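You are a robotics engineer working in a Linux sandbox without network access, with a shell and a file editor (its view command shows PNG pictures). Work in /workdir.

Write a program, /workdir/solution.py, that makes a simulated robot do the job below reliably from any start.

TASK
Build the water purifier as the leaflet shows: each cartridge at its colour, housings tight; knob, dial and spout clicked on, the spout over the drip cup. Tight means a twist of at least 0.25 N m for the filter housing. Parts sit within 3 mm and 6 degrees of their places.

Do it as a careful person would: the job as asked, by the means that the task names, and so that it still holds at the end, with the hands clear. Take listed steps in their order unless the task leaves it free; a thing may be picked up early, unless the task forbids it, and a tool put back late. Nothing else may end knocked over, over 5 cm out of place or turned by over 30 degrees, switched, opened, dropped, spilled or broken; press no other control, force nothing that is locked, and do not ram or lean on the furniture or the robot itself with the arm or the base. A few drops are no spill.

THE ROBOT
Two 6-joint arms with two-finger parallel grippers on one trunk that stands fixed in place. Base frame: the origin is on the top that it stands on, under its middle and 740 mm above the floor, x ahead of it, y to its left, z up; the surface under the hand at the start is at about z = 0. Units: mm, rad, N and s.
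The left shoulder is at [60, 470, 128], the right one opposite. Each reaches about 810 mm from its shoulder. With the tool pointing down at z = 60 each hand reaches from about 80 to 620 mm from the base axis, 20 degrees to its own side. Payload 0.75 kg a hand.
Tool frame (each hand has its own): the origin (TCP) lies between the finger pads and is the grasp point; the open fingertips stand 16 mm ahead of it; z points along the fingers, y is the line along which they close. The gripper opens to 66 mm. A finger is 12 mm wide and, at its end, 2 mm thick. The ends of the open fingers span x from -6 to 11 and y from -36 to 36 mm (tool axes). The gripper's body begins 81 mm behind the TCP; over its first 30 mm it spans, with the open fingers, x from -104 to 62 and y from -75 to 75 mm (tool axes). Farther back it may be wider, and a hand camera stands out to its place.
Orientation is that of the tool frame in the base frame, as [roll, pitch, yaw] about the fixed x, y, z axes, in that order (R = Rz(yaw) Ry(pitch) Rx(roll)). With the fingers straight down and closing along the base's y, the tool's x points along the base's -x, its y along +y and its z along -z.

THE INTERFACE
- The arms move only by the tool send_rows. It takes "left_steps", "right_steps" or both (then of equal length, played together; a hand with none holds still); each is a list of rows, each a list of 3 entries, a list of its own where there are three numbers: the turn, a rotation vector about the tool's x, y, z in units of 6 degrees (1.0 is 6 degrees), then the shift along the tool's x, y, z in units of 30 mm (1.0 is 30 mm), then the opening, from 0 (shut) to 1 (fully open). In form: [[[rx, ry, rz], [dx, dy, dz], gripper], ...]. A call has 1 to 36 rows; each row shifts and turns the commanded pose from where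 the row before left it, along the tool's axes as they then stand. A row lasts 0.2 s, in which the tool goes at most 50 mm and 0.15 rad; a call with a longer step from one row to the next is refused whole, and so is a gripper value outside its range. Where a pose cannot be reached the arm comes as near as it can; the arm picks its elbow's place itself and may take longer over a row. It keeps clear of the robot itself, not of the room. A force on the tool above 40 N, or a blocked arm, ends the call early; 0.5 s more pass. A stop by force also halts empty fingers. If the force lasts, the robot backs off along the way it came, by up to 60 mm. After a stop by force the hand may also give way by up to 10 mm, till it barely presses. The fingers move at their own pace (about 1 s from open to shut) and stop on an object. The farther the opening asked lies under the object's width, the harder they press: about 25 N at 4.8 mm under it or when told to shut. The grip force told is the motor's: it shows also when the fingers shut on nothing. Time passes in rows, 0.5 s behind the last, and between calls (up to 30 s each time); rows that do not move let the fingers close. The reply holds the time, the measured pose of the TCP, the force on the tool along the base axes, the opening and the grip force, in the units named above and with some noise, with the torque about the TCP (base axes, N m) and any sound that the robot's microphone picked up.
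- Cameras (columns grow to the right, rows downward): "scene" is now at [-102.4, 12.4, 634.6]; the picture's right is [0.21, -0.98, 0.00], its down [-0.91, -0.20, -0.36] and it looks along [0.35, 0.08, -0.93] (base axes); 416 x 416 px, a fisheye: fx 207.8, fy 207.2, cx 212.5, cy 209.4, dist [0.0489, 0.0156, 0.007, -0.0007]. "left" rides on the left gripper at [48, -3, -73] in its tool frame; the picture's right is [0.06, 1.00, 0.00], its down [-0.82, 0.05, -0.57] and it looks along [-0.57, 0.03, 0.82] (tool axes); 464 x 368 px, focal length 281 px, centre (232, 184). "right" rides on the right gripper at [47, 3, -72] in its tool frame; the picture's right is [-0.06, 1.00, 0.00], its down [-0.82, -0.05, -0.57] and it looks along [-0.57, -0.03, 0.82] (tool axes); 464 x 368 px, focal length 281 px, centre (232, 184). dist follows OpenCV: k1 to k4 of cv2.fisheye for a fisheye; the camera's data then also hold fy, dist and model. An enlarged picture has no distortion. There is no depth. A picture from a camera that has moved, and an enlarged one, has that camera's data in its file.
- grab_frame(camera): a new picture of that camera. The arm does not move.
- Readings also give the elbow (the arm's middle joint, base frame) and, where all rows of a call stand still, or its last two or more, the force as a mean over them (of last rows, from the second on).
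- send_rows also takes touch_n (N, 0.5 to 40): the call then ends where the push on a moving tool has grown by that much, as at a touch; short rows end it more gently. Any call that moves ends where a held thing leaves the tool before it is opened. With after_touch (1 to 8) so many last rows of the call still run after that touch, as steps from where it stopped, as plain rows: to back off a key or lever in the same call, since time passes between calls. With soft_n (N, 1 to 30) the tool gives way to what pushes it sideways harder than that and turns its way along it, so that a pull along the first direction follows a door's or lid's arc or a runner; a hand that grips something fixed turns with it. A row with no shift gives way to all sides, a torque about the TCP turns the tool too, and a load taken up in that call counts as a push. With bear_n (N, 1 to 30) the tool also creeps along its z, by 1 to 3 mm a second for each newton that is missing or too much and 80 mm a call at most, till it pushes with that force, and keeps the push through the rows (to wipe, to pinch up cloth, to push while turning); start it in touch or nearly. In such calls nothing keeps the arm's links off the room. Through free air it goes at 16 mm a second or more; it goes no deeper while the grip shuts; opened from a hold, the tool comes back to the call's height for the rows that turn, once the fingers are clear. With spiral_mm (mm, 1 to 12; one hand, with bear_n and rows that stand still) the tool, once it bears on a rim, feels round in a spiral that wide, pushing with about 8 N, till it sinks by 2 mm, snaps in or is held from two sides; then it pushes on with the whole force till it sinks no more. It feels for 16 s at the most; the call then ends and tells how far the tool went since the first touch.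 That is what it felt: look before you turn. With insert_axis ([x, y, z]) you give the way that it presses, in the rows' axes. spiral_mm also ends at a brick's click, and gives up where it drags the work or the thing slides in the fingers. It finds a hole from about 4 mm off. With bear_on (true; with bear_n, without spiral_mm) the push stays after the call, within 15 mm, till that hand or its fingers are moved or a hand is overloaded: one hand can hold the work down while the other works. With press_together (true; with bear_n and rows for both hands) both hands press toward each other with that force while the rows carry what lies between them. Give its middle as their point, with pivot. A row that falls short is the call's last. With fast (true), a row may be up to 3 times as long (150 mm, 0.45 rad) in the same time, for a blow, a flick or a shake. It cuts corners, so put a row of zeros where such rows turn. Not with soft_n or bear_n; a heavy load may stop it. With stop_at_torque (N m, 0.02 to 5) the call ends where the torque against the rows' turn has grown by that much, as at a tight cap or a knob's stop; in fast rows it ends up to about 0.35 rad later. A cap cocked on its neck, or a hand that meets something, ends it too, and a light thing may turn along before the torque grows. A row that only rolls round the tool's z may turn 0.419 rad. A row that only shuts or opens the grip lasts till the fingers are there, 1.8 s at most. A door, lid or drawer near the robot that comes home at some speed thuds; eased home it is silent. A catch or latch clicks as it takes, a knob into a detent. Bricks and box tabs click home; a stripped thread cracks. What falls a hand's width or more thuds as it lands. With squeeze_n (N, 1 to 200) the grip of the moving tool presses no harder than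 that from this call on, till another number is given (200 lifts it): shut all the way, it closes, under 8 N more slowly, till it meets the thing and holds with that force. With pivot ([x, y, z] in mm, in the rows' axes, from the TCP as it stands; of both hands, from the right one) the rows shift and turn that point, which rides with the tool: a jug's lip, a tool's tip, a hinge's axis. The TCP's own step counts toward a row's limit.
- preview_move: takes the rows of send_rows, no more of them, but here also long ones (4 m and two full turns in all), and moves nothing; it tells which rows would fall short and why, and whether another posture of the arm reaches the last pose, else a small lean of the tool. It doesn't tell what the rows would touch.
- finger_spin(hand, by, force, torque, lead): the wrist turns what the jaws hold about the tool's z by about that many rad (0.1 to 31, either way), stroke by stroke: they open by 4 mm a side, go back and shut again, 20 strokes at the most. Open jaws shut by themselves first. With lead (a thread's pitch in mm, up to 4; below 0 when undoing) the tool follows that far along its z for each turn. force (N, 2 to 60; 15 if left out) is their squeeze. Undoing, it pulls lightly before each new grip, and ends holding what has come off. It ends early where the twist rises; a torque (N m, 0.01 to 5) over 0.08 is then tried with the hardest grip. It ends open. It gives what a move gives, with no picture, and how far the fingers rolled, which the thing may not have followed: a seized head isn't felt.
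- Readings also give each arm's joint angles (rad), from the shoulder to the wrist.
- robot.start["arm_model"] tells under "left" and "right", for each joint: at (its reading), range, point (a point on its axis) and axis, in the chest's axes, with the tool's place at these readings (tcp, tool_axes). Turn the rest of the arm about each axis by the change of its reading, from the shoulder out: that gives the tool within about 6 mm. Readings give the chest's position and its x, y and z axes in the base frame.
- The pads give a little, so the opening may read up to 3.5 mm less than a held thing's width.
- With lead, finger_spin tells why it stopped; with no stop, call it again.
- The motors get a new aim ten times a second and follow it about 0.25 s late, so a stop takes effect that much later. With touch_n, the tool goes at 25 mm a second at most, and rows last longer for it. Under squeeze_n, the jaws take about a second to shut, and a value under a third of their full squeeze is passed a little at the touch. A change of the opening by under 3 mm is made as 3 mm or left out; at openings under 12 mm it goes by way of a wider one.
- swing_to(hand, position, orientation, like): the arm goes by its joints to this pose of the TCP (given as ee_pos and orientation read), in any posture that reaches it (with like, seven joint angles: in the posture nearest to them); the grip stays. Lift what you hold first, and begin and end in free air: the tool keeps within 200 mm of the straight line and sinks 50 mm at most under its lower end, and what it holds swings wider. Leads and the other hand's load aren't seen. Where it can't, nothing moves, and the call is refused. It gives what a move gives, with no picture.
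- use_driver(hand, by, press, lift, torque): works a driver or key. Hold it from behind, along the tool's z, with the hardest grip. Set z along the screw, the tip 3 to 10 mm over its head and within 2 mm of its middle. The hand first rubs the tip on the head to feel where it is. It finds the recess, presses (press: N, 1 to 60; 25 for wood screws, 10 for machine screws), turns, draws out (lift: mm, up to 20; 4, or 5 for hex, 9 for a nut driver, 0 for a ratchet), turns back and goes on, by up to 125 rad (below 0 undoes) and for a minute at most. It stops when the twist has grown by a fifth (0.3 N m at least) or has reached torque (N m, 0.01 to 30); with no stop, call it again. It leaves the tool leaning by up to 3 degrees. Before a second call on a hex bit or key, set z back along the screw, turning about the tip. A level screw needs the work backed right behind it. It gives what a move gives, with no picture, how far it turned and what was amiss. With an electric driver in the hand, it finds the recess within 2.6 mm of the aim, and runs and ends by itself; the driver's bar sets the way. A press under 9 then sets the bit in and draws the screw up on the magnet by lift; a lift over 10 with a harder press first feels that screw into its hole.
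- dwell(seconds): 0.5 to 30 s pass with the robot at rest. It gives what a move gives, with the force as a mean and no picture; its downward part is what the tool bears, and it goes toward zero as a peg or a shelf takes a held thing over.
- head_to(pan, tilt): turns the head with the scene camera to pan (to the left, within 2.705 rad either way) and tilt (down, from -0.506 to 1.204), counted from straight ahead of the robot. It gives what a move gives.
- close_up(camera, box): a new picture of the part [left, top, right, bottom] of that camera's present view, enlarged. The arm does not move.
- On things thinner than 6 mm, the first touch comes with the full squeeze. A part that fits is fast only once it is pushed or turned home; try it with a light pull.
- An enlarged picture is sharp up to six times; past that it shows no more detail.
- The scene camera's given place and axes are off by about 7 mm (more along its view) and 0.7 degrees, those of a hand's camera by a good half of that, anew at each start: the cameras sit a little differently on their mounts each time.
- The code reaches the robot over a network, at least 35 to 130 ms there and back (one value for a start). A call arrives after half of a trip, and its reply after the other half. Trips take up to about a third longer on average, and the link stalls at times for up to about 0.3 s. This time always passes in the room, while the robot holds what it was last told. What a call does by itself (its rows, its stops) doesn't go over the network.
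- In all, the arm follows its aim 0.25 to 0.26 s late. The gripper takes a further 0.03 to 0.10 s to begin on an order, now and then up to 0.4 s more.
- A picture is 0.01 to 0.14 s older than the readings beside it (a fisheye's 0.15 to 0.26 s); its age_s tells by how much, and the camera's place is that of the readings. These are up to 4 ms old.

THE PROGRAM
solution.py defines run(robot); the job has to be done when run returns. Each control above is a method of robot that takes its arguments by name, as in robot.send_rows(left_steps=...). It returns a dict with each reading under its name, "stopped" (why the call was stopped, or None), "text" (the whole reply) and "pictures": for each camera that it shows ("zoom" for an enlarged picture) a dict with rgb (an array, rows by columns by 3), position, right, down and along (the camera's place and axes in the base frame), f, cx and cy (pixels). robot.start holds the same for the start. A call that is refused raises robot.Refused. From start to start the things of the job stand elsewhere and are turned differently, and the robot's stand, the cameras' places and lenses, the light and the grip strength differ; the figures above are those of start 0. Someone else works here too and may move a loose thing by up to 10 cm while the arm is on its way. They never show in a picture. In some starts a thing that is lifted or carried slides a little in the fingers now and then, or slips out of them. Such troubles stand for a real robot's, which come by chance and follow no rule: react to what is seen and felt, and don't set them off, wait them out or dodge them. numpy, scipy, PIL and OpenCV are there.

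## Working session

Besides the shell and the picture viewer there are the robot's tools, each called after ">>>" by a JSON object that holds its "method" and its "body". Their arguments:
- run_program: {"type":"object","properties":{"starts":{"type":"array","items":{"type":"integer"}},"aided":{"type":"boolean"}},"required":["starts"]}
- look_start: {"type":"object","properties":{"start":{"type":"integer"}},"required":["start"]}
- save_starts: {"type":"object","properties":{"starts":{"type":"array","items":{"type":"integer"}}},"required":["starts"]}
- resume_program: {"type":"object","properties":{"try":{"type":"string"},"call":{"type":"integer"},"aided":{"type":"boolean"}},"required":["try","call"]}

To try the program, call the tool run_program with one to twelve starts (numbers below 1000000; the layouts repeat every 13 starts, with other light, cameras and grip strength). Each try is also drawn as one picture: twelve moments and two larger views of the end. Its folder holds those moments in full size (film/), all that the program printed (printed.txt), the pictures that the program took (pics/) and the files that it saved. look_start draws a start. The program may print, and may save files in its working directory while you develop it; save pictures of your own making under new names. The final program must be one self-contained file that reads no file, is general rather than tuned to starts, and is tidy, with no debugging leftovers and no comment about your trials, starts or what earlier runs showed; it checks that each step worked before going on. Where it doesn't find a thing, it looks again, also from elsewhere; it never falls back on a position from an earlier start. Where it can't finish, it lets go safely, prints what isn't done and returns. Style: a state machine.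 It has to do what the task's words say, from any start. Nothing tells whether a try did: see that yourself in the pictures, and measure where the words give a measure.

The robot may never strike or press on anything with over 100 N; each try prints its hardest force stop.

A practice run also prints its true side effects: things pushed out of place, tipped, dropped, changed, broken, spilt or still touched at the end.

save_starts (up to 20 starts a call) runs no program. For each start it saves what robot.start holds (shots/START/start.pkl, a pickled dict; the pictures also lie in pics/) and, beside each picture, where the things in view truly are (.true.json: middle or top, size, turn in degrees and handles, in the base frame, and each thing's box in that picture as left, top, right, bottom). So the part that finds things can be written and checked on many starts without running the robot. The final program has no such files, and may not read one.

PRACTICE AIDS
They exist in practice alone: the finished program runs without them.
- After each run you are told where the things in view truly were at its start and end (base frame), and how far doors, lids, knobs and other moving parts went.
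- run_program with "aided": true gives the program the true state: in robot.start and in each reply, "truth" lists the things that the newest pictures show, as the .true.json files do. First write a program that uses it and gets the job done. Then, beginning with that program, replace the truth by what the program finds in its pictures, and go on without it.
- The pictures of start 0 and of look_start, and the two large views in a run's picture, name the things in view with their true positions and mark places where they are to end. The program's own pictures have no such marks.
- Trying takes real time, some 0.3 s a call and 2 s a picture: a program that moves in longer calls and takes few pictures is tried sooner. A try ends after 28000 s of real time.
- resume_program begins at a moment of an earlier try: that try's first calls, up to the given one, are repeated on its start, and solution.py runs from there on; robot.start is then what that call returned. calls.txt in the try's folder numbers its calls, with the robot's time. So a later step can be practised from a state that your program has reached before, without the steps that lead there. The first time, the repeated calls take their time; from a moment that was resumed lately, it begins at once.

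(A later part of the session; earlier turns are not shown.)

>>> {"method": "run_program", "body": {"starts": [7000,7001,7002,7003,7004,7005,7006,7007,7008,7009,7010,7011], "aided": true}}

```text
start 7000: the program ran to its end; ended at 549 s after 314 calls; force stops 0; side effects: none; picture: runs/065_start7000/film.png
truly, at the start (base frame, mm): purifier base middle [387.0, -44.0, 28.0], turned -82.0 degrees; sealing ring middle [392.0, 214.0, 17.0], turned -85.0 degrees; sediment cartridge middle [337.0, -382.0, 48.0], turned 146.0 degrees; sealing ring middle [384.0, 304.0, 17.0], turned -85.0 degrees; carbon cartridge middle [254.0, -598.0, 48.0], turned -47.0 degrees; sealing ring middle [376.0, 394.0, 17.0], turned -85.0 degrees; membrane cartridge middle [273.0, -380.0, 48.0], turned -94.0 degrees; spout collar middle [174.0, 41.0, 5.0], turned 81.0 degrees; drip cup middle [565.0, -440.0, 11.0], turned -61.0 degrees; drip grille middle [177.0, 168.0, 5.0], turned 68.0 degrees; filter housing middle [535.0, -332.0, 29.0], turned -180.0 degrees; filter housing middle [419.0, -380.0, 29.0], turned 82.0 degrees; filter housing middle [365.0, -561.0, 29.0], turned 51.0 degrees; swan-neck spout middle [228.0, -272.0, 73.0], turned -85.0 degrees; flow knob middle [197.0, -358.0, 10.0], turned 136.0 degrees; month dial middle [217.0, -85.0, 7.0], turned 123.0 degrees
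truly, at the end (base frame, mm): purifier base middle [370.0, -52.0, 28.0], turned -89.0 degrees; sealing ring middle [392.0, 214.0, 17.0], turned -85.0 degrees; sediment cartridge middle [337.0, -382.0, 48.0], turned 146.0 degrees; sealing ring middle [384.0, 304.0, 17.0], turned -85.0 degrees; carbon cartridge middle [254.0, -598.0, 48.0], turned -47.0 degrees; sealing ring middle [376.0, 394.0, 17.0], turned -85.0 degrees; membrane cartridge middle [273.0, -380.0, 48.0], turned -94.0 degrees; spout collar middle [406.0, -178.0, 31.0], turned 40.0 degrees; drip cup middle [565.0, -440.0, 11.0], turned -61.0 degrees; drip grille middle [177.0, 168.0, 5.0], turned 68.0 degrees; filter housing middle [535.0, -332.0, 29.0], turned -180.0 degrees; filter housing middle [419.0, -380.0, 29.0], turned 82.0 degrees; filter housing middle [365.0, -561.0, 29.0], turned 51.0 degrees; swan-neck spout middle [375.0, -178.0, 99.0], turned -90.0 degrees; flow knob middle [197.0, -358.0, 10.0], turned 136.0 degrees; month dial middle [217.0, -85.0, 7.0], turned 123.0 degrees
setback: the spout does not sit right
setback: the spout does not sit right
setback: the spout does not sit right
setback: the spout does not sit right
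setback: the spout does not sit right
the purifier is built

start 7001: the program ran to its end; ended at 582 s after 346 calls; force stops 0; side effects: none; picture: runs/065_start7001/film.png
truly, at the start (base frame, mm): purifier base middle [266.0, 8.0, 28.0], turned -170.0 degrees; sealing ring middle [353.0, 317.0, 17.0], turned -81.0 degrees; sediment cartridge middle [373.0, -270.0, 48.0], turned -103.0 degrees; sealing ring middle [338.0, 406.0, 17.0], turned -81.0 degrees; carbon cartridge middle [311.0, -445.0, 48.0], turned 77.0 degrees; sealing ring middle [324.0, 495.0, 17.0], turned -81.0 degrees; membrane cartridge middle [475.0, -229.0, 48.0], turned -67.0 degrees; spout collar middle [225.0, 378.0, 5.0], turned 157.0 degrees; drip cup middle [196.0, -198.0, 11.0], turned -99.0 degrees; drip grille middle [485.0, 167.0, 5.0], turned -178.0 degrees; filter housing middle [502.0, -117.0, 29.0], turned -102.0 degrees; filter housing middle [623.0, -239.0, 29.0], turned -51.0 degrees; filter housing middle [463.0, -360.0, 57.0], turned -124.0 degrees; swan-neck spout middle [316.0, -147.0, 73.0], turned -109.0 degrees; flow knob middle [215.0, -303.0, 10.0], turned -153.0 degrees; month dial middle [199.0, -410.0, 7.0], turned -120.0 degrees
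truly, at the end (base frame, mm): purifier base middle [266.0, 8.0, 28.0], turned -170.0 degrees; sealing ring middle [353.0, 317.0, 17.0], turned -81.0 degrees; sediment cartridge middle [373.0, -270.0, 48.0], turned -103.0 degrees; sealing ring middle [338.0, 406.0, 17.0], turned -81.0 degrees; carbon cartridge middle [311.0, -445.0, 48.0], turned 77.0 degrees; sealing ring middle [324.0, 495.0, 17.0], turned -81.0 degrees; membrane cartridge middle [475.0, -229.0, 48.0], turned -67.0 degrees; spout collar middle [147.0, -48.0, 31.0], turned 144.0 degrees; drip cup middle [196.0, -198.0, 11.0], turned -99.0 degrees; drip grille middle [485.0, 167.0, 5.0], turned -178.0 degrees; filter housing middle [502.0, -117.0, 29.0], turned -102.0 degrees; filter housing middle [623.0, -239.0, 29.0], turned -51.0 degrees; filter housing middle [463.0, -360.0, 57.0], turned -124.0 degrees; swan-neck spout middle [133.0, -21.0, 99.0], turned -153.0 degrees; flow knob middle [215.0, -303.0, 10.0], turned -153.0 degrees; month dial middle [199.0, -410.0, 7.0], turned -120.0 degrees
setback: the spout collar is not in the fingers
setback: the spout collar is not where it was
setback: the right arm was stopped: stopped in row 7 (right hand): the held thing left the tool; the commanded pose is now the measured one
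setback: the spout is not where it was
setback: the spout has slid in the fingers
the purifier is built

start 7002: the program ran to its end; ended at 304 s after 169 calls; force stops 0; side effects: none; picture: runs/065_start7002/film.png
truly, at the start (base frame, mm): purifier base middle [265.0, 42.0, 28.0], turned -179.0 degrees; sealing ring middle [303.0, 270.0, 17.0], turned -61.0 degrees; sediment cartridge middle [181.0, -259.0, 48.0], turned -74.0 degrees; sealing ring middle [259.0, 348.0, 17.0], turned -61.0 degrees; carbon cartridge middle [310.0, -446.0, 48.0], turned 37.0 degrees; sealing ring middle [215.0, 427.0, 17.0], turned -61.0 degrees; membrane cartridge middle [257.0, -288.0, 48.0], turned -115.0 degrees; spout collar middle [217.0, 168.0, 5.0], turned -49.0 degrees; drip cup middle [215.0, -374.0, 11.0], turned 154.0 degrees; drip grille middle [396.0, 353.0, 5.0], turned -85.0 degrees; filter housing middle [383.0, -158.0, 29.0], turned -57.0 degrees; filter housing middle [429.0, -303.0, 29.0], turned 160.0 degrees; filter housing middle [444.0, -401.0, 57.0], turned -96.0 degrees; swan-neck spout middle [251.0, -159.0, 73.0], turned -117.0 degrees; flow knob middle [281.0, -84.0, 10.0], turned 46.0 degrees; month dial middle [127.0, -136.0, 7.0], turned 40.0 degrees
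truly, at the end (base frame, mm): purifier base middle [265.0, 42.0, 28.0], turned -179.0 degrees; sealing ring middle [303.0, 270.0, 17.0], turned -61.0 degrees; sediment cartridge middle [181.0, -259.0, 48.0], turned -74.0 degrees; sealing ring middle [259.0, 348.0, 17.0], turned -61.0 degrees; carbon cartridge middle [310.0, -446.0, 48.0], turned 37.0 degrees; sealing ring middle [215.0, 427.0, 17.0], turned -61.0 degrees; membrane cartridge middle [257.0, -288.0, 48.0], turned -115.0 degrees; spout collar middle [139.0, 6.0, 31.0], turned 19.0 degrees; drip cup middle [215.0, -374.0, 11.0], turned 154.0 degrees; drip grille middle [396.0, 353.0, 5.0], turned -85.0 degrees; filter housing middle [383.0, -158.0, 29.0], turned -57.0 degrees; filter housing middle [429.0, -303.0, 29.0], turned 160.0 degrees; filter housing middle [444.0, -401.0, 57.0], turned -96.0 degrees; swan-neck spout middle [142.0, 37.0, 99.0], turned 174.0 degrees; flow knob middle [281.0, -84.0, 10.0], turned 46.0 degrees; month dial middle [127.0, -136.0, 7.0], turned 40.0 degrees
the purifier is built

start 7003: the program ran to its end; ended at 382 s after 220 calls; force stops 0; side effects: none; picture: runs/065_start7003/film.png
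truly, at the start (base frame, mm): purifier base middle [327.0, -36.0, 28.0], turned 3.0 degrees; sealing ring middle [423.0, 181.0, 17.0], turned -95.0 degrees; sediment cartridge middle [316.0, -404.0, 48.0], turned -72.0 degrees; sealing ring middle [432.0, 271.0, 17.0], turned -95.0 degrees; carbon cartridge middle [255.0, -433.0, 48.0], turned -88.0 degrees; sealing ring middle [440.0, 360.0, 17.0], turned -95.0 degrees; membrane cartridge middle [317.0, -299.0, 48.0], turned 81.0 degrees; spout collar middle [310.0, 142.0, 5.0], turned 127.0 degrees; drip cup middle [235.0, -280.0, 11.0], turned -179.0 degrees; drip grille middle [223.0, 337.0, 5.0], turned -138.0 degrees; filter housing middle [346.0, -172.0, 57.0], turned -97.0 degrees; filter housing middle [421.0, -318.0, 29.0], turned -98.0 degrees; filter housing middle [405.0, -482.0, 29.0], turned -176.0 degrees; swan-neck spout middle [229.0, -182.0, 73.0], turned -103.0 degrees; flow knob middle [513.0, -340.0, 10.0], turned -134.0 degrees; month dial middle [136.0, -244.0, 7.0], turned -30.0 degrees
truly, at the end (base frame, mm): purifier base middle [326.0, -32.0, 28.0], turned 4.0 degrees; sealing ring middle [423.0, 181.0, 17.0], turned -95.0 degrees; sediment cartridge middle [316.0, -404.0, 48.0], turned -72.0 degrees; sealing ring middle [432.0, 271.0, 17.0], turned -95.0 degrees; carbon cartridge middle [255.0, -433.0, 48.0], turned -88.0 degrees; sealing ring middle [440.0, 360.0, 17.0], turned -95.0 degrees; membrane cartridge middle [317.0, -299.0, 48.0], turned 81.0 degrees; spout collar middle [449.0, 11.0, 31.0], turned -147.0 degrees; drip cup middle [235.0, -280.0, 11.0], turned -179.0 degrees; drip grille middle [223.0, 337.0, 5.0], turned -138.0 degrees; filter housing middle [346.0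, -172.0, 57.0], turned -97.0 degrees; filter housing middle [421.0, -318.0, 29.0], turned -98.0 degrees; filter housing middle [405.0, -482.0, 29.0], turned -176.0 degrees; swan-neck spout middle [456.0, -19.0, 99.0], turned 12.0 degrees; flow knob middle [513.0, -340.0, 10.0], turned -134.0 degrees; month dial middle [136.0, -244.0, 7.0], turned -30.0 degrees
setback: the spout does not sit right
setback: the spout does not sit right
setback: the spout does not sit right
the purifier is built

start 7004: the program ran to its end; ended at 305 s after 183 calls; force stops 0; side effects: none; picture: runs/065_start7004/film.png
truly, at the start (base frame, mm): purifier base middle [305.0, 68.0, 28.0], turned -3.0 degrees; sealing ring middle [462.0, 265.0, 17.0], turned -77.0 degrees; sediment cartridge middle [375.0, -313.0, 48.0], turned -88.0 degrees; sealing ring middle [442.0, 353.0, 17.0], turned -77.0 degrees; carbon cartridge middle [326.0, -443.0, 48.0], turned -117.0 degrees; sealing ring middle [422.0, 441.0, 17.0], turned -77.0 degrees; membrane cartridge middle [371.0, -222.0, 48.0], turned 86.0 degrees; spout collar middle [253.0, 446.0, 5.0], turned -11.0 degrees; drip cup middle [203.0, -216.0, 11.0], turned -138.0 degrees; drip grille middle [299.0, 204.0, 5.0], turned 65.0 degrees; filter housing middle [500.0, -178.0, 29.0], turned 170.0 degrees; filter housing middle [488.0, -312.0, 29.0], turned -92.0 degrees; filter housing middle [496.0, -487.0, 29.0], turned -178.0 degrees; swan-neck spout middle [363.0, -109.0, 73.0], turned -97.0 degrees; flow knob middle [314.0, -228.0, 10.0], turned 9.0 degrees; month dial middle [68.0, -322.0, 7.0], turned -11.0 degrees
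truly, at the end (base frame, mm): purifier base middle [305.0, 68.0, 28.0], turned -3.0 degrees; sealing ring middle [462.0, 265.0, 17.0], turned -77.0 degrees; sediment cartridge middle [375.0, -313.0, 48.0], turned -88.0 degrees; sealing ring middle [442.0, 353.0, 17.0], turned -77.0 degrees; carbon cartridge middle [326.0, -443.0, 48.0], turned -117.0 degrees; sealing ring middle [422.0, 441.0, 17.0], turned -77.0 degrees; membrane cartridge middle [371.0, -222.0, 48.0], turned 86.0 degrees; spout collar middle [434.0, 94.0, 31.0], turned 13.0 degrees; drip cup middle [203.0, -216.0, 11.0], turned -138.0 degrees; drip grille middle [299.0, 204.0, 5.0], turned 65.0 degrees; filter housing middle [500.0, -178.0, 29.0], turned 170.0 degrees; filter housing middle [488.0, -312.0, 29.0], turned -92.0 degrees; filter housing middle [496.0, -487.0, 29.0], turned -178.0 degrees; swan-neck spout middle [427.0, 64.0, 99.0], turned -12.0 degrees; flow knob middle [314.0, -228.0, 10.0], turned 9.0 degrees; month dial middle [68.0, -322.0, 7.0], turned -11.0 degrees
setback: the spout collar is not in the fingers
setback: the spout collar is not where it was
the purifier is built

start 7005: the program ran to its end; ended at 338 s after 183 calls; force stops 0; side effects: none; picture: runs/065_start7005/film.png
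truly, at the start (base frame, mm): purifier base middle [357.0, -3.0, 28.0], turned -100.0 degrees; sealing ring middle [373.0, 223.0, 17.0], turned -86.0 degrees; sediment cartridge middle [171.0, -320.0, 48.0], turned -119.0 degrees; sealing ring middle [366.0, 313.0, 17.0], turned -86.0 degrees; carbon cartridge middle [195.0, -393.0, 48.0], turned 96.0 degrees; sealing ring middle [359.0, 402.0, 17.0], turned -86.0 degrees; membrane cartridge middle [297.0, -301.0, 48.0], turned 77.0 degrees; spout collar middle [203.0, 188.0, 5.0], turned -73.0 degrees; drip cup middle [251.0, -479.0, 11.0], turned 59.0 degrees; drip grille middle [277.0, 401.0, 5.0], turned 119.0 degrees; filter housing middle [462.0, -251.0, 29.0], turned 178.0 degrees; filter housing middle [370.0, -317.0, 29.0], turned 87.0 degrees; filter housing middle [480.0, -406.0, 29.0], turned 159.0 degrees; swan-neck spout middle [260.0, -231.0, 73.0], turned -89.0 degrees; flow knob middle [131.0, -218.0, 10.0], turned -12.0 degrees; month dial middle [143.0, -122.0, 7.0], turned -100.0 degrees
truly, at the end (base frame, mm): purifier base middle [353.0, -5.0, 28.0], turned -102.0 degrees; sealing ring middle [373.0, 223.0, 17.0], turned -86.0 degrees; sediment cartridge middle [171.0, -320.0, 48.0], turned -119.0 degrees; sealing ring middle [366.0, 313.0, 17.0], turned -86.0 degrees; carbon cartridge middle [195.0, -393.0, 48.0], turned 96.0 degrees; sealing ring middle [359.0, 402.0, 17.0], turned -86.0 degrees; membrane cartridge middle [297.0, -301.0, 48.0], turned 77.0 degrees; spout collar middle [360.0, -136.0, 31.0], turned -50.0 degrees; drip cup middle [251.0, -479.0, 11.0], turned 59.0 degrees; drip grille middle [277.0, 401.0, 5.0], turned 119.0 degrees; filter housing middle [462.0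, -251.0, 29.0], turned 178.0 degrees; filter housing middle [370.0, -317.0, 29.0], turned 87.0 degrees; filter housing middle [480.0, -406.0, 29.0], turned 159.0 degrees; swan-neck spout middle [329.0, -135.0, 99.0], turned -92.0 degrees; flow knob middle [131.0, -218.0, 10.0], turned -12.0 degrees; month dial middle [143.0, -122.0, 7.0], turned -100.0 degrees
setback: the spout does not sit right
the purifier is built

start 7006: the program ran to its end; ended at 370 s after 216 calls; force stops 0; side effects: none; picture: runs/065_start7006/film.png
truly, at the start (base frame, mm): purifier base middle [424.0, -43.0, 28.0], turned 98.0 degrees; sealing ring middle [274.0, 148.0, 17.0], turned -87.0 degrees; sediment cartridge middle [298.0, -483.0, 48.0], turned -101.0 degrees; sealing ring middle [269.0, 238.0, 17.0], turned -87.0 degrees; carbon cartridge middle [311.0, -578.0, 48.0], turned -4.0 degrees; sealing ring middle [264.0, 328.0, 17.0], turned -87.0 degrees; membrane cartridge middle [314.0, -375.0, 48.0], turned 105.0 degrees; spout collar middle [180.0, 143.0, 5.0], turned 23.0 degrees; drip cup middle [164.0, -221.0, 11.0], turned 129.0 degrees; drip grille middle [357.0, 350.0, 5.0], turned 14.0 degrees; filter housing middle [475.0, -280.0, 29.0], turned -10.0 degrees; filter housing middle [427.0, -392.0, 57.0], turned -115.0 degrees; filter housing middle [573.0, -452.0, 29.0], turned -19.0 degrees; swan-neck spout middle [326.0, -274.0, 73.0], turned -90.0 degrees; flow knob middle [282.0, -130.0, 10.0], turned 156.0 degrees; month dial middle [394.0, -515.0, 7.0], turned 173.0 degrees
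truly, at the end (base frame, mm): purifier base middle [424.0, -43.0, 28.0], turned 98.0 degrees; sealing ring middle [274.0, 148.0, 17.0], turned -87.0 degrees; sediment cartridge middle [298.0, -483.0, 48.0], turned -101.0 degrees; sealing ring middle [269.0, 238.0, 17.0], turned -87.0 degrees; carbon cartridge middle [311.0, -578.0, 48.0], turned -4.0 degrees; sealing ring middle [264.0, 328.0, 17.0], turned -87.0 degrees; membrane cartridge middle [314.0, -375.0, 48.0], turned 105.0 degrees; spout collar middle [372.0, 78.0, 31.0], turned 84.0 degrees; drip cup middle [164.0, -221.0, 11.0], turned 129.0 degrees; drip grille middle [357.0, 350.0, 5.0], turned 14.0 degrees; filter housing middle [475.0, -280.0, 29.0], turned -10.0 degrees; filter housing middle [427.0, -392.0, 57.0], turned -115.0 degrees; filter housing middle [573.0, -452.0, 29.0], turned -19.0 degrees; swan-neck spout middle [403.0, 75.0, 99.0], turned 86.0 degrees; flow knob middle [282.0, -130.0, 10.0], turned 156.0 degrees; month dial middle [394.0, -515.0, 7.0], turned 173.0 degrees
the purifier is built

start 7007: the program ran to its end; ended at 363 s after 213 calls; force stops 0; side effects: none; picture: runs/065_start7007/film.png
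truly, at the start (base frame, mm): purifier base middle [273.0, 33.0, 28.0], turned 156.0 degrees; sealing ring middle [377.0, 315.0, 17.0], turned -79.0 degrees; sediment cartridge middle [318.0, -372.0, 48.0], turned -26.0 degrees; sealing ring middle [360.0, 403.0, 17.0], turned -79.0 degrees; carbon cartridge middle [261.0, -470.0, 48.0], turned -103.0 degrees; sealing ring middle [343.0, 492.0, 17.0], turned -79.0 degrees; membrane cartridge middle [395.0, -259.0, 48.0], turned 60.0 degrees; spout collar middle [248.0, 264.0, 5.0], turned -68.0 degrees; drip cup middle [196.0, -228.0, 11.0], turned 112.0 degrees; drip grille middle [494.0, 448.0, 5.0], turned -50.0 degrees; filter housing middle [464.0, -160.0, 29.0], turned -14.0 degrees; filter housing middle [493.0, -298.0, 57.0], turned -85.0 degrees; filter housing middle [445.0, -403.0, 29.0], turned -160.0 degrees; swan-neck spout middle [313.0, -147.0, 73.0], turned -104.0 degrees; flow knob middle [80.0, -260.0, 10.0], turned 38.0 degrees; month dial middle [193.0, -303.0, 7.0], turned 97.0 degrees
truly, at the end (base frame, mm): purifier base middle [273.0, 33.0, 28.0], turned 156.0 degrees; sealing ring middle [377.0, 315.0, 17.0], turned -79.0 degrees; sediment cartridge middle [318.0, -372.0, 48.0], turned -26.0 degrees; sealing ring middle [360.0, 403.0, 17.0], turned -79.0 degrees; carbon cartridge middle [261.0, -470.0, 48.0], turned -103.0 degrees; sealing ring middle [343.0, 492.0, 17.0], turned -79.0 degrees; membrane cartridge middle [395.0, -259.0, 48.0], turned 60.0 degrees; spout collar middle [143.0, 53.0, 31.0], turned 54.0 degrees; drip cup middle [196.0, -228.0, 11.0], turned 112.0 degrees; drip grille middle [494.0, 448.0, 5.0], turned -50.0 degrees; filter housing middle [464.0, -160.0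, 29.0], turned -14.0 degrees; filter housing middle [493.0, -298.0, 57.0], turned -85.0 degrees; filter housing middle [445.0, -403.0, 29.0], turned -160.0 degrees; swan-neck spout middle [151.0, 82.0, 99.0], turned 165.0 degrees; flow knob middle [80.0, -260.0, 10.0], turned 38.0 degrees; month dial middle [193.0, -303.0, 7.0], turned 97.0 degrees
the purifier is built

start 7008: the program ran to its end; ended at 342 s after 200 calls; force stops 0; side effects: none; picture: runs/065_start7008/film.png
truly, at the start (base frame, mm): purifier base middle [243.0, -9.0, 28.0], turned 87.0 degrees; sealing ring middle [394.0, 170.0, 17.0], turned -93.0 degrees; sediment cartridge middle [324.0, -387.0, 48.0], turned -77.0 degrees; sealing ring middle [399.0, 260.0, 17.0], turned -93.0 degrees; carbon cartridge middle [311.0, -448.0, 48.0], turned -93.0 degrees; sealing ring middle [405.0, 350.0, 17.0], turned -93.0 degrees; membrane cartridge middle [344.0, -317.0, 48.0], turned 93.0 degrees; spout collar middle [487.0, -50.0, 5.0], turned 112.0 degrees; drip cup middle [196.0, -439.0, 11.0], turned 104.0 degrees; drip grille middle [504.0, 209.0, 5.0], turned -167.0 degrees; filter housing middle [457.0, -195.0, 29.0], turned 67.0 degrees; filter housing middle [453.0, -311.0, 29.0], turned 4.0 degrees; filter housing middle [415.0, -480.0, 29.0], turned 157.0 degrees; swan-neck spout middle [291.0, -237.0, 73.0], turned -80.0 degrees; flow knob middle [476.0, -382.0, 10.0], turned 127.0 degrees; month dial middle [126.0, -290.0, 7.0], turned 80.0 degrees
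truly, at the end (base frame, mm): purifier base middle [242.0, -3.0, 28.0], turned 87.0 degrees; sealing ring middle [394.0, 170.0, 17.0], turned -93.0 degrees; sediment cartridge middle [324.0, -387.0, 48.0], turned -77.0 degrees; sealing ring middle [399.0, 260.0, 17.0], turned -93.0 degrees; carbon cartridge middle [311.0, -448.0, 48.0], turned -93.0 degrees; sealing ring middle [405.0, 350.0, 17.0], turned -93.0 degrees; membrane cartridge middle [344.0, -317.0, 48.0], turned 93.0 degrees; spout collar middle [214.0, 126.0, 31.0], turned 101.0 degrees; drip cup middle [196.0, -439.0, 11.0], turned 104.0 degrees; drip grille middle [504.0, 209.0, 5.0], turned -167.0 degrees; filter housing middle [457.0, -195.0, 29.0], turned 67.0 degrees; filter housing middle [453.0, -311.0, 29.0], turned 4.0 degrees; filter housing middle [415.0, -480.0, 29.0], turned 157.0 degrees; swan-neck spout middle [244.0, 121.0, 99.0], turned 80.0 degrees; flow knob middle [476.0, -382.0, 10.0], turned 127.0 degrees; month dial middle [126.0, -290.0, 7.0], turned 80.0 degrees
setback: the spout does not sit right
the purifier is built

start 7009: the program ran to its end; ended at 365 s after 205 calls; force stops 0; side effects: none; picture: runs/065_start7009/film.png
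truly, at the start (base frame, mm): purifier base middle [301.0, -5.0, 28.0], turned -94.0 degrees; sealing ring middle [339.0, 240.0, 17.0], turned -92.0 degrees; sediment cartridge middle [306.0, -378.0, 48.0], turned -127.0 degrees; sealing ring middle [342.0, 330.0, 17.0], turned -92.0 degrees; carbon cartridge middle [278.0, -508.0, 48.0], turned -112.0 degrees; membrane cartridge middle [378.0, -317.0, 48.0], turned 9.0 degrees; spout collar middle [437.0, 26.0, 5.0], turned 36.0 degrees; drip cup middle [158.0, -49.0, 11.0], turned -156.0 degrees; drip grille middle [160.0, 108.0, 5.0], turned -17.0 degrees; filter housing middle [368.0, -227.0, 57.0], turned -88.0 degrees; filter housing middle [486.0, -341.0, 29.0], turned 0.0 degrees; filter housing middle [524.0, -465.0, 29.0], turned 176.0 degrees; swan-neck spout middle [210.0, -223.0, 73.0], turned -97.0 degrees; flow knob middle [335.0, -463.0, 10.0], turned -86.0 degrees; month dial middle [85.0, -239.0, 7.0], turned -165.0 degrees; peg block middle [233.0, -226.0, 14.0], turned -97.0 degrees
truly, at the end (base frame, mm): purifier base middle [297.0, -7.0, 28.0], turned -96.0 degrees; sealing ring middle [339.0, 240.0, 17.0], turned -92.0 degrees; sediment cartridge middle [306.0, -378.0, 48.0], turned -127.0 degrees; sealing ring middle [342.0, 330.0, 17.0], turned -92.0 degrees; carbon cartridge middle [278.0, -508.0, 48.0], turned -112.0 degrees; sealing ring middle [346.0, 420.0, 17.0], turned -92.0 degrees; membrane cartridge middle [378.0, -317.0, 48.0], turned 9.0 degrees; spout collar middle [318.0, -137.0, 31.0], turned -51.0 degrees; drip cup middle [158.0, -49.0, 11.0], turned -156.0 degrees; drip grille middle [160.0, 108.0, 5.0], turned -17.0 degrees; filter housing middle [368.0, -227.0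, 57.0], turned -88.0 degrees; filter housing middle [486.0, -341.0, 29.0], turned 0.0 degrees; filter housing middle [524.0, -465.0, 29.0], turned 176.0 degrees; swan-neck spout middle [287.0, -135.0, 99.0], turned -94.0 degrees; flow knob middle [335.0, -463.0, 10.0], turned -86.0 degrees; month dial middle [85.0, -239.0, 7.0], turned -165.0 degrees
setback: the spout does not sit right
the purifier is built

start 7010: the program ran to its end; ended at 296 s after 167 calls; force stops 0; side effects: none; picture: runs/065_start7010/film.png
truly, at the start (base frame, mm): purifier base middle [274.0, 54.0, 28.0], turned 13.0 degrees; sealing ring middle [379.0, 265.0, 17.0], turned -90.0 degrees; sediment cartridge middle [352.0, -361.0, 48.0], turned 20.0 degrees; sealing ring middle [379.0, 355.0, 17.0], turned -90.0 degrees; carbon cartridge middle [291.0, -442.0, 48.0], turned -13.0 degrees; sealing ring middle [379.0, 445.0, 17.0], turned -90.0 degrees; membrane cartridge middle [299.0, -238.0, 48.0], turned -74.0 degrees; spout collar middle [483.0, 302.0, 5.0], turned -143.0 degrees; drip cup middle [582.0, -276.0, 11.0], turned 93.0 degrees; drip grille middle [171.0, 277.0, 5.0], turned -36.0 degrees; filter housing middle [476.0, -173.0, 29.0], turned -42.0 degrees; filter housing middle [423.0, -277.0, 57.0], turned -80.0 degrees; filter housing middle [454.0, -461.0, 29.0], turned -131.0 degrees; swan-neck spout middle [329.0, -147.0, 73.0], turned -103.0 degrees; flow knob middle [502.0, 19.0, 10.0], turned -160.0 degrees; month dial middle [127.0, -276.0, 7.0], turned 83.0 degrees
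truly, at the end (base frame, mm): purifier base middle [274.0, 54.0, 28.0], turned 13.0 degrees; sealing ring middle [379.0, 265.0, 17.0], turned -90.0 degrees; sediment cartridge middle [352.0, -361.0, 48.0], turned 20.0 degrees; sealing ring middle [379.0, 355.0, 17.0], turned -90.0 degrees; carbon cartridge middle [291.0, -442.0, 48.0], turned -13.0 degrees; sealing ring middle [379.0, 445.0, 17.0], turned -90.0 degrees; membrane cartridge middle [299.0, -238.0, 48.0], turned -74.0 degrees; spout collar middle [391.0, 114.0, 31.0], turned -54.0 degrees; drip cup middle [582.0, -276.0, 11.0], turned 93.0 degrees; drip grille middle [171.0, 277.0, 5.0], turned -36.0 degrees; filter housing middle [476.0, -173.0, 29.0], turned -42.0 degrees; filter housing middle [423.0, -277.0, 57.0], turned -80.0 degrees; filter housing middle [454.0, -461.0, 29.0], turned -131.0 degrees; swan-neck spout middle [393.0, 84.0, 99.0], turned 5.0 degrees; flow knob middle [502.0, 19.0, 10.0], turned -160.0 degrees; month dial middle [127.0, -276.0, 7.0], turned 83.0 degrees
the purifier is built

start 7011: the program ran to its end; ended at 306 s after 173 calls; force stops 0; side effects: none; picture: runs/065_start7011/film.png
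truly, at the start (base frame, mm): purifier base middle [368.0, -38.0, 28.0], turned -89.0 degrees; sealing ring middle [353.0, 227.0, 17.0], turned -79.0 degrees; sediment cartridge middle [333.0, -438.0, 48.0], turned -56.0 degrees; sealing ring middle [336.0, 315.0, 17.0], turned -79.0 degrees; carbon cartridge middle [370.0, -507.0, 48.0], turned -167.0 degrees; sealing ring middle [319.0, 404.0, 17.0], turned -79.0 degrees; membrane cartridge middle [347.0, -369.0, 48.0], turned -92.0 degrees; spout collar middle [227.0, 102.0, 5.0], turned 127.0 degrees; drip cup middle [171.0, -83.0, 11.0], turned 148.0 degrees; drip grille middle [448.0, 306.0, 5.0], turned 99.0 degrees; filter housing middle [582.0, -209.0, 29.0], turned -19.0 degrees; filter housing middle [448.0, -290.0, 29.0], turned -119.0 degrees; filter housing middle [478.0, -428.0, 57.0], turned -86.0 degrees; swan-neck spout middle [270.0, -289.0, 73.0], turned -93.0 degrees; flow knob middle [243.0, -137.0, 10.0], turned 95.0 degrees; month dial middle [134.0, -207.0, 7.0], turned 164.0 degrees
truly, at the end (base frame, mm): purifier base middle [364.0, -39.0, 28.0], turned -90.0 degrees; sealing ring middle [353.0, 227.0, 17.0], turned -79.0 degrees; sediment cartridge middle [333.0, -438.0, 48.0], turned -56.0 degrees; sealing ring middle [336.0, 315.0, 17.0], turned -79.0 degrees; carbon cartridge middle [370.0, -507.0, 48.0], turned -167.0 degrees; sealing ring middle [319.0, 404.0, 17.0], turned -79.0 degrees; membrane cartridge middle [347.0, -369.0, 48.0], turned -92.0 degrees; spout collar middle [397.0, -166.0, 31.0], turned 110.0 degrees; drip cup middle [171.0, -83.0, 11.0], turned 148.0 degrees; drip grille middle [448.0, 306.0, 5.0], turned 99.0 degrees; filter housing middle [582.0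, -209.0, 29.0], turned -19.0 degrees; filter housing middle [448.0, -290.0, 29.0], turned -119.0 degrees; filter housing middle [478.0, -428.0, 57.0], turned -86.0 degrees; swan-neck spout middle [367.0, -171.0, 99.0], turned -81.0 degrees; flow knob middle [243.0, -137.0, 10.0], turned 95.0 degrees; month dial middle [134.0, -207.0, 7.0], turned 164.0 degrees
setback: the spout does not sit right
the purifier is built
```

```bash
cd /workdir; for d in runs/065_start70*; do echo "== $d: $(tail -1 $d/printed.txt)"; awk '/PLAN spout [lr]/{f=1} f' $d/log.txt | grep -E "^outlook|TROUBLE|TRUTH spout \[|heard|CRASH|^sight" | awk '/^outlook/{o=1; print; next} /^sight/{if(o)print; o=0; next} {print}' | sed 's/  */ /g; s/ base \[.*//' | cut -c1-150; done
```

```text
== runs/065_start7000: the purifier is built
 ! 136 None ['heard: snap']
outlook right 174 1.252759329049847 [-18.76 -1.79 209.15]
sight spout found 0.74/0.78 w0.26 vis 0.96 [-2.35 0.04 -6.14 -2.18 -5.1 0.24] truth [-0.9 -2.6 0.8 2.4 0. ]
TROUBLE inspect the spout does not sit right
TRUTH spout [124. 3.] z[36.0, 161.0] tilt 0 yaw -7
outlook right 174 1.252759329049847 [-18.76 -1.79 209.15]
sight spout found 0.71/0.75 w0.40 vis 0.95 [ 0.38 -0.18 -7.8 -7.04 -2.69 -0.08] truth [-7.5 -1.9 0.3 0.4 0. ]
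TROUBLE inspect the spout does not sit right
TRUTH spout [124. 4.] z[36.0, 161.0] tilt 0 yaw -6
outlook right 177 1.255976047962424 [-18.76 -1.79 209.15]
sight spout found 0.61/0.64 w0.30 vis 0.95 [ 0.14 -0.07 -7.57 -4.75 -2.62 0.15] truth [-4.2 -2. 0.6 0.2 0. ]
TROUBLE inspect the spout does not sit right
TRUTH spout [124. 3.] z[36.0, 161.0] tilt 0 yaw -6
outlook right 183 1.2575846498979721 [-18.76 -1.79 209.15]
sight spout found 0.61/0.66 w0.18 vis 0.90 [-0.07 -0.11 -7.6 -0.84 -3.1 0.1 ] truth [ 0.6 -2.4 0.5 0.1 0. ]
TROUBLE inspect the spout does not sit right
TRUTH spout [123. 2.] z[36.0, 161.0] tilt 0 yaw -7
outlook right 189 1.25417150805593 [-18.76 -1.79 209.15]
sight spout found 0.61/0.66 w0.18 vis 0.90 [-0.08 -0.04 -7.63 -2.01 -3.57 0.21] truth [-1.8 -3.2 0.7 0.1 0. ]
TROUBLE inspect the spout does not sit right
TRUTH spout [123. 4.] z[36.0, 161.0] tilt 0 yaw -6
 ! 276 None ['heard: pop']
 ! 306 None ['heard: snap']
outlook right 196 1.2494759121384769 [-18.76 -1.79 209.15]
sight spout found 0.69/0.73 w0.31 vis 0.94 [ 0.31 -0.13 -1.81 -2.1 -0.09 0.19] truth [-6. -2. 0.3 0.4 0. ]
TRUTH spout [126. 3.] z[36.0, 161.0] tilt 0 yaw -1
== runs/065_start7001: the purifier is built
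TROUBLE lift the right arm was stopped: stopped in row 7 (right hand): the held thing left the tool; the commanded pose is now the measured one
TROUBLE review the spout is not where it was
TROUBLE align the spout has slid in the fingers
TRUTH spout [159. 24.] z[34.0, 163.0] tilt 3 yaw 70
 ! 338 None ['heard: snap']
outlook right 78 1.2083096393221473 [ 9.99 -15.92 209.16]
sight spout found 0.41/0.37 w0.33 vis 0.87 [ 0.1 -0.04 0.89 -0.92 -3.03 0.07] truth [ 8.4 -0. -0.1 0.1 0. ]
TRUTH spout [136. 5.] z[36.0, 161.0] tilt 0 yaw 17
== runs/065_start7002: the purifier is built
TRUTH spout [100. 12.] z[34.0, 163.0] tilt 3 yaw 306
 ! 161 None ['heard: snap']
outlook left 85 1.1932891947458275 [ 9.07 14.96 209.27]
sight spout found 0.50/0.52 w0.32 vis 0.88 [-0.02 0.13 3.87 1.84 -1.01 0.06] truth [-5.1 -3.9 -0.1 0.1 0. ]
TRUTH spout [123. 3.] z[36.0, 161.0] tilt 0 yaw 353
== runs/065_start7003: the purifier is built
 ! 131 None ['heard: snap']
outlook right 67 1.244347173196953 [ -1.22 -19.4 209.1 ]
sight spout found 0.60/0.63 w0.17 vis 0.68 [-0.08 0.38 5.81 -0.08 -2.1 0.15] truth [-0.5 -1.8 -0.1 0.3 0. ]
TROUBLE inspect the spout does not sit right
TRUTH spout [131. 3.] z[36.0, 161.0] tilt 0 yaw 7
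outlook right 67 1.244347173196953 [ -1.22 -19.4 209.1 ]
sight spout found 0.69/0.72 w0.22 vis 0.75 [-0.18 0.16 8.26 -2.48 4. 0.15] truth [-1.2 5.2 -0.1 0.1 0. ]
TROUBLE inspect the spout does not sit right
TRUTH spout [131. 3.] z[36.0, 161.0] tilt 0 yaw 7
outlook right 62 1.2468637505509468 [ 2.84 -19.23 209.1 ]
sight spout found 0.55/0.54 w0.43 vis 0.80 [-0.07 0.61 8.97 -8.71 -0.21 -0.2 ] truth [-6.9 -0.7 -0.5 0.5 0. ]
TROUBLE inspect the spout does not sit right
TRUTH spout [131. 4.] z[36.0, 161.0] tilt 0 yaw 7
outlook right 61 1.237592870456716 [ -1.22 -19.4 209.1 ]
sight spout found 0.41/0.43 w0.08 vis 0.79 [ 0.02 0.62 -1.4 2.24 -4.68 -0.02] truth [-1. -5.8 -0.4 0.5 0. ]
TRUTH spout [131. 4.] z[36.0, 161.0] tilt 0 yaw 8
== runs/065_start7004: the purifier is built
 ! 175 None ['heard: snap']
outlook left 75 1.2472613096356375 [ -0.49 17.96 209.23]
sight spout found 0.55/0.54 w0.49 vis 1.00 [-0.16 -0.72 0.56 1. -1.44 0.21] truth [5.6 0. 0.1 0.7 0. ]
TRUTH spout [122. 2.] z[36.0, 161.0] tilt 0 yaw -9
== runs/065_start7005: the purifier is built
 ! 150 None ['heard: snap']
outlook right 183 1.2559251317703384 [-19.69 3.68 209.04]
sight spout found 0.71/0.75 w0.17 vis 0.94 [ 0.35 -0.03 8.58 1.18 1. 0.09] truth [2.8 1.2 1.2 0.4 0. ]
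TROUBLE inspect the spout does not sit right
TRUTH spout [132. 3.] z[36.0, 161.0] tilt 0 yaw 9
outlook right 183 1.2559251317703384 [-19.69 3.68 209.04]
sight spout found 0.32/0.32 w0.29 vis 0.97 [-1.13 0.17 0.16 -0.38 -1.6 -0.01] truth [1.3 4.5 1.1 1.1 0. ]
TRUTH spout [132. 4.] z[36.0, 161.0] tilt 0 yaw 10
== runs/065_start7006: the purifier is built
TRUTH spout [115. 67.] z[34.0, 163.0] tilt 3 yaw -159
 ! 208 None ['heard: snap']
outlook left 107 1.2570369858667845 [-19.13 -3.24 209.1 ]
sight spout found 0.53/0.51 w0.40 vis 0.98 [ 0.01 0.01 -1.8 -0.05 -0.16 0.08] truth [-0. 6.2 0.6 0.1 0. ]
TRUTH spout [120. 4.] z[36.0, 161.0] tilt 0 yaw -12
== runs/065_start7007: the purifier is built
TRUTH spout [143. 4.] z[33.0, 164.0] tilt 4 yaw -333
 ! 205 None ['heard: snap']
outlook left 126 1.2550135370389959 [ 7.56 18.81 209.02]
sight spout found 0.50/0.50 w0.42 vis 0.92 [-0.28 -0.41 -0.78 0.44 -1.56 -0.06] truth [ 4.8 -2.2 -0.3 0.5 0. ]
TRUTH spout [131. 5.] z[36.0, 161.0] tilt 0 yaw 9
== runs/065_start7008: the purifier is built
TRUTH spout [161. 38.] z[33.0, 163.0] tilt 3 yaw -263
 ! 166 None ['heard: snap']
outlook left 188 1.2554616823000744 [ 19.19 -1.27 209.12]
sight spout found 0.67/0.67 w0.41 vis 0.91 [-1.06 0.25 -8.25 -0.29 -0.83 -0.2 ] truth [ 0.1 -0.3 -0.5 1.1 0. ]
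TROUBLE inspect the spout does not sit right
TRUTH spout [124. 3.] z[36.0, 161.0] tilt 0 yaw -7
outlook left 188 1.2554616823000744 [ 19.19 -1.27 209.12]
sight spout found 0.81/0.83 w0.49 vis 0.95 [-2.06 -0.12 -4.32 -0.06 -0.88 0.29] truth [1.3 2.9 0.2 2.1 0. ]
TRUTH spout [124. 4.] z[36.0, 161.0] tilt 0 yaw -7
== runs/065_start7009: the purifier is built
 ! 140 None ['heard: snap']
outlook right 182 1.2474623973626526 [-18.33 2.71 209.18]
sight spout found 0.69/0.71 w0.55 vis 0.94 [-0.43 -0.23 9.77 -2.04 0.48 -0.21] truth [-0.9 1. 0.8 0.5 0. ]
TROUBLE inspect the spout does not sit right
TRUTH spout [132. 3.] z[36.0, 161.0] tilt 0 yaw 9
 ! 169 None ['heard: pop']
 ! 197 None ['heard: snap']
outlook right 180 1.250324400382457 [ 18.33 -2.71 209.18]
sight spout found 0.75/0.77 w0.50 vis 1.00 [ 0.63 0.08 0.37 -0.91 -0.21 0.33] truth [-6.4 -1.3 1.2 0.6 0. ]
TRUTH spout [128. 3.] z[36.0, 161.0] tilt 0 yaw 2
== runs/065_start7010: the purifier is built
 ! 159 None ['heard: snap']
outlook left 111 1.2525732458298569 [ 7.72 -32.68 207.3 ]
sight spout found 0.52/0.51 w0.24 vis 0.93 [ 0.01 0.31 1.7 -1.48 -0.44 -0.12] truth [ 3.6 2.2 -0.4 0.3 0. ]
TRUTH spout [123. 2.] z[36.0, 161.0] tilt 0 yaw -8
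== runs/065_start7011: the purifier is built
 ! 140 None ['heard: snap']
outlook right 197 1.253256330950862 [-17.6 -1.32 209.26]
sight spout found 0.68/0.71 w0.48 vis 0.86 [-0.2 -0.23 9.8 0.08 1.4 -0.24] truth [-0.3 0.6 0.5 0.3 0. ]
TROUBLE inspect the spout does not sit right
TRUTH spout [131. 5.] z[36.0, 161.0] tilt 0 yaw 10
outlook right 197 1.253256330950862 [-17.6 -1.32 209.26]
sight spout found 0.36/0.37 w0.10 vis 0.95 [ 0.78 -0.17 -3.12 -3.51 -1.24 -0.16] truth [-2.8 4.8 0.6 0.8 0. ]
TRUTH spout [132. 3.] z[36.0, 161.0] tilt 0 yaw 9
```

```bash
cd /workdir; cp dev/final_v14.py solution.py; for k in 7001 7006; do echo == $k; awk '/PLAN spout [lr]/{f=1} f' runs/065_start$k/log.txt | grep -v "seek\|search" | tail -34 | cut -c1-190; ls runs/065_start$k/w*.pkl | tail -6 | xargs -n1 basename | tr '\n' ' '; done; echo; echo == 1023;  awk '/PLAN spout [lr]/{f=1} f' runs/055_start1023/log.txt | grep -v "seek\|search" | tail -26 | cut -c1-190; sed -n '/def measure_grip/,/def measure_socket/p' dev/src/80_job.py | cut -c1-400
```

```text
== 7001
down to 5 [-0.21 -2.17  6.67] [-0.3, 0.7, 2.4]
down to 2 [-0.37 -0.93  2.29] [0.6, -1.2, -0.8]
-- 308 release 514 real 405
-- 310 inspect 517 real 407
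sight spout found 0.60/0.61 w0.56 vis 0.81 [ 0.81  1.32 -4.36 -1.55 -2.15  0.37] truth [-0.6  1.4  0.3  3.6  3. ]
TRUTH spout [159.  24.] z[34.0, 163.0] tilt 3 yaw 70 base [266.0, 8.0, 28.0] -170.0
-- 311 survey 517 real 408
head base 0.89 0.94 [-0.08  0.03  0.02 -0.11 -0.05  0.13]
-- 320 plan 522 real 415
PLAN spout right merit 1.11 seat leans 20 24 from [150.58 -48.75  38.87] truth [-0.6  1.4  0.3  3.6  3. ]
-- 320 approach 522 real 415
-- 322 locate 532 real 418
support True 0.72 0.08 [1.13 2.98 0.27]
sight spout found 0.57/0.57 w0.47 vis 0.95 [ 1.45 -0.64 -1.08 -0.86  1.1  -0.14] truth [-1.8  4.6 -1.2  5.4  3. ]
-- 324 grasp 532 real 420
grasp err 0.9 opening 9.6 force 32.8 shift [ 0.37 -0.56 -0.11]
-- 328 lift 540 real 423
swivel 54 0 room 0.06 gap 9.9 step 0.07
-- 329 swivel 541 real 424
swivel 54 0 room 0.06 gap 9.9 step 0.07
base found 0.80 vis 0.46 [-0.06  0.03  0.16 -2.3   0.12  0.27] sd [0.27 0.29 0.22]
grip 0.61/0.65 vis 0.57 [ 0.12 -0.06 -0.36  0.81  1.1   0.24] opening 9.6 truth [ 3.4  2.2 -0.8  0.4  2. ] before [ 4.3  3.2 -0.2  0.2  2. ]
swivel 1 0 room 0.07 gap 24.5 step 0.01
-- 336 click 560 real 440
   bearing [ 0.  0. -8.] [-0.6, 0.8, 13.2] [149.8  -45.92 129.26] []
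   ! 338 None ['heard: snap']
   bearing [  0.   0. -16.] [0.5, 3.7, 15.8] [150.1  -46.21 125.75] ['snap']
-- 339 release 565 real 443
-- 341 inspect 568 real 444
outlook right 78 1.2083096393221473 [  9.99 -15.92 209.16]
sight spout found 0.41/0.37 w0.33 vis 0.87 [ 0.1  -0.04  0.89 -0.92 -3.03  0.07] truth [ 8.4 -0.  -0.1  0.1  0. ]
TRUTH spout [136.   5.] z[36.0, 161.0] tilt 0 yaw 17 base [266.0, 8.0, 28.0] -170.0
-- 346 choose 582 real 451
-- 346 finish 582 real 451
w0320_bench.pkl w0324_sight.pkl w0334_base.pkl w0335_grip.pkl w0335_side.pkl w0346_sight.pkl == 7006
-- 169 approach 279 real 140
-- 171 locate 288 real 143
support True 0.84 0.44 [-0.05  0.41  0.84]
sight spout found 0.57/0.56 w0.53 vis 1.00 [-0.97 -0.45  1.5  -0.95 -0.47  0.02] truth [-1.3 -1.8  0.3  5.   3. ]
-- 173 grasp 288 real 145
grasp err 0.6 opening 9.8 force 30.4 shift [0.6  1.06 0.89]
-- 182 lift 300 real 150
swivel 212 0 room -0.15 gap 23.9 step 6.22
-- 184 bring 304 real 152
-- 185 align 310 real 156
base found 0.92 vis 0.37 [0.08 0.02 0.09 0.5  0.14 0.74] sd [0.2  0.18 0.41]
base found 0.75 vis 0.52 [-0.07 -0.08 -0.34  1.52 -2.6  -1.5 ] sd [0.45 0.52 0.39]
grip 0.51/0.52 vis 0.61 [-0.15 -2.2   1.04  3.11  0.76  1.87] opening 9.8 truth [0.2 2.9 0.6 2.2 2. ] before [2.9 2.7 1.3 0.1 2. ]
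-- 191 line_up 318 real 164
centred 0.3 [-0.09 -0.23 22.89]
pair [0.93 0.95] [[-162.0, -170.0, 50.0], [-125.0, -193.0, 328.0]] 0.6917788210669599
socket stub 0.60/0.63 vis 1.00 [ 1.77 -2.05 -0.  ] [-0.07  0.    0.01] spout 0.54/0.62 vis 0.40 [ 0.05 -0.   -1.07] [-0.89  0.81  0.31]
socket stub 0.57/0.63 vis 0.68 [ 0.55 -0.07  0.05] [ 0.1 -0.  -0. ] spout 0.52/0.57 vis 0.43 [ 0.76 -0.03 -0.52] [-0.7  -0.54  0.03]
line-up [-1.34  0.26 -0.02 -0.06 -1.34  0.78] miss [-0.21 -1.48 24.18]
-- 202 insert 340 real 180
centred 0.3 [-0.08 -0.29 19.08]
down to 8 [-0.21 -0.86  7.08] [-0.6, 1.0, -1.8]
down to 4 [-0.51 -0.18  2.79] [2.9, -2.6, 0.4]
-- 206 click 346 real 184
   bearing [ 0. -0. -8.] [4.1, -4.4, 13.8] [375.07  76.35 129.91] []
   ! 208 None ['heard: snap']
   bearing [  0.  -0. -16.] [-2.8, 4.5, 15.2] [375.18  76.64 127.47] ['snap']
-- 209 release 350 real 187
-- 211 inspect 354 real 189
outlook left 107 1.2570369858667845 [-19.13  -3.24 209.1 ]
sight spout found 0.53/0.51 w0.40 vis 0.98 [ 0.01  0.01 -1.8  -0.05 -0.16  0.08] truth [-0.   6.2  0.6  0.1  0. ]
TRUTH spout [120.   4.] z[36.0, 161.0] tilt 0 yaw -12 base [424.0, -43.0, 28.0] 98.0
-- 216 choose 370 real 197
-- 216 finish 370 real 197
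w0198_stub.pkl w0198_wide.pkl w0201_socket.pkl w0201_stub.pkl w0201_wide.pkl w0216_sight.pkl 
== 1023
-- 195 line_up 299 real 142
centred 6.2 [-1.13 -0.47 16.95]
pair [0.95 0.93] [[80.0, 268.0, 134.0], [-230.0, 159.0, 134.0]] 0.898867841055148
socket stub 0.71/0.71 vis 0.88 [ 1.34 -1.18  0.31] [-0.37 -0.   -0.  ] spout 0.60/0.65 vis 0.45 [0.23 0.01 0.67] [-0.74  1.2  -0.03]
socket stub 0.67/0.69 vis 0.86 [-0.23 -0.25  0.1 ] [-0.12 -0.    0.  ] spout 0.53/0.58 vis 0.45 [-0.01 -0.05 -0.18] [-0.64  0.17 -0.39]
line-up [-0.49 -0.44  0.07 -0.85 -0.18  0.92] miss [-1.57 -0.7  15.71]
-- 211 insert 324 real 163
centred 0.3 [ 0.1   0.24 19.19]
down to 8 [ 1.46  0.86 17.19] [-11.8, -11.2, -4.3]
down to 8 [ 1.37 -0.09 17.42] [-11.8, -12.5, -4.8]
centred 4.9 [ 0.52  0.23 16.54]
down to 8 [ 0.99  2.95 16.51] [9.7, 8.7, 10.0]
centred 4.2 [-1.93 -1.   16.97]
   ! 228 stopped in row 6 (right hand): the force on the tool changed by as much as was asked; the commanded pose now lies on the row's line, as far along as the tool got []
down to 8 [ 0.08 -0.57  5.58] [-12.6, -12.0, -5.4]
down to 4 [0.02 0.14 1.62] [8.9, 9.5, 3.6]
-- 230 click 346 real 178
   bearing [ 0.  0. -8.] [0.7, 1.3, 10.1] [458.04   6.74 123.31] []
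   ! 232 None ['heard: snap']
   bearing [  0.   0. -16.] [11.4, 11.6, 19.7] [457.33   6.64 121.71] ['snap']
-- 233 release 351 real 181
-- 235 inspect 354 real 183
sight spout found 0.67/0.69 w0.48 vis 0.77 [ 0.03 -0.37 -1.2   1.1  -1.43  0.14] truth [-4.2  0.4 -0.1  0.4  0. ]
TRUTH spout [129.   3.] z[36.0, 161.0] tilt 0 yaw 4 base [327.0, -36.0, 28.0] 3.0
-- 236 choose 354 real 183
-- 236 finish 354 real 183
    def measure_grip(self):
        """Finds how the part sits in the fingers. Returns whether it has slid far."""
        tool, pinch = self.arm.pose, pose_of(place=carry(inverse(self.grip), PINCH))
        views = (self.side_look() if self.kind.long else []) + self.close_look(tool @ self.grip)
        shape = About(self.kind.shape, pinch[:3, 3])
        slides = span(min(self.kind.shape.height / 2 + 4, 24), 1.5)
        guesses = tool @ nudged(self.grip @ pinch, grid([0], span(0.4, 0.04), [0], slides, [0], slides))
        sway = 0.05 if self.kind.wall else 0.015
        fit = seek_shape(views, shape, guesses, [sway, 0.04, sway, 2, 0.7, 2], self.bench.solids(self.part),
                         tool[:3, :3], [tool @ self.grip @ pinch], 0.0 if self.kind.long else 0.012)
        slide = step_between(self.grip @ pinch, inverse(tool) @ fit.pose)
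        say('grip %.2f/%.2f vis %.2f' % (fit.found, fit.outline, fit.visible), slide / [DEG, DEG, DEG, 1, 1, 1], 'opening', self.arm.opening, 'truth', versus(self, fit.pose @ inverse(pinch)), 'before', versus(self, tool @ self.grip)); show('grip', views[-1], [(shape, fit.pose)]); self.kind.long and show('side', views[0], [(shape, fit.pose)])  #dev
        if fit.outline < 0.45:
            return False
        self.grip = inverse(tool) @ fit.pose @ inverse(pinch)
        return np.linalg.norm(slide[:3]) > 0.15 or np.linalg.norm(slide[3:]) > 7

    def measure_socket(self):
```

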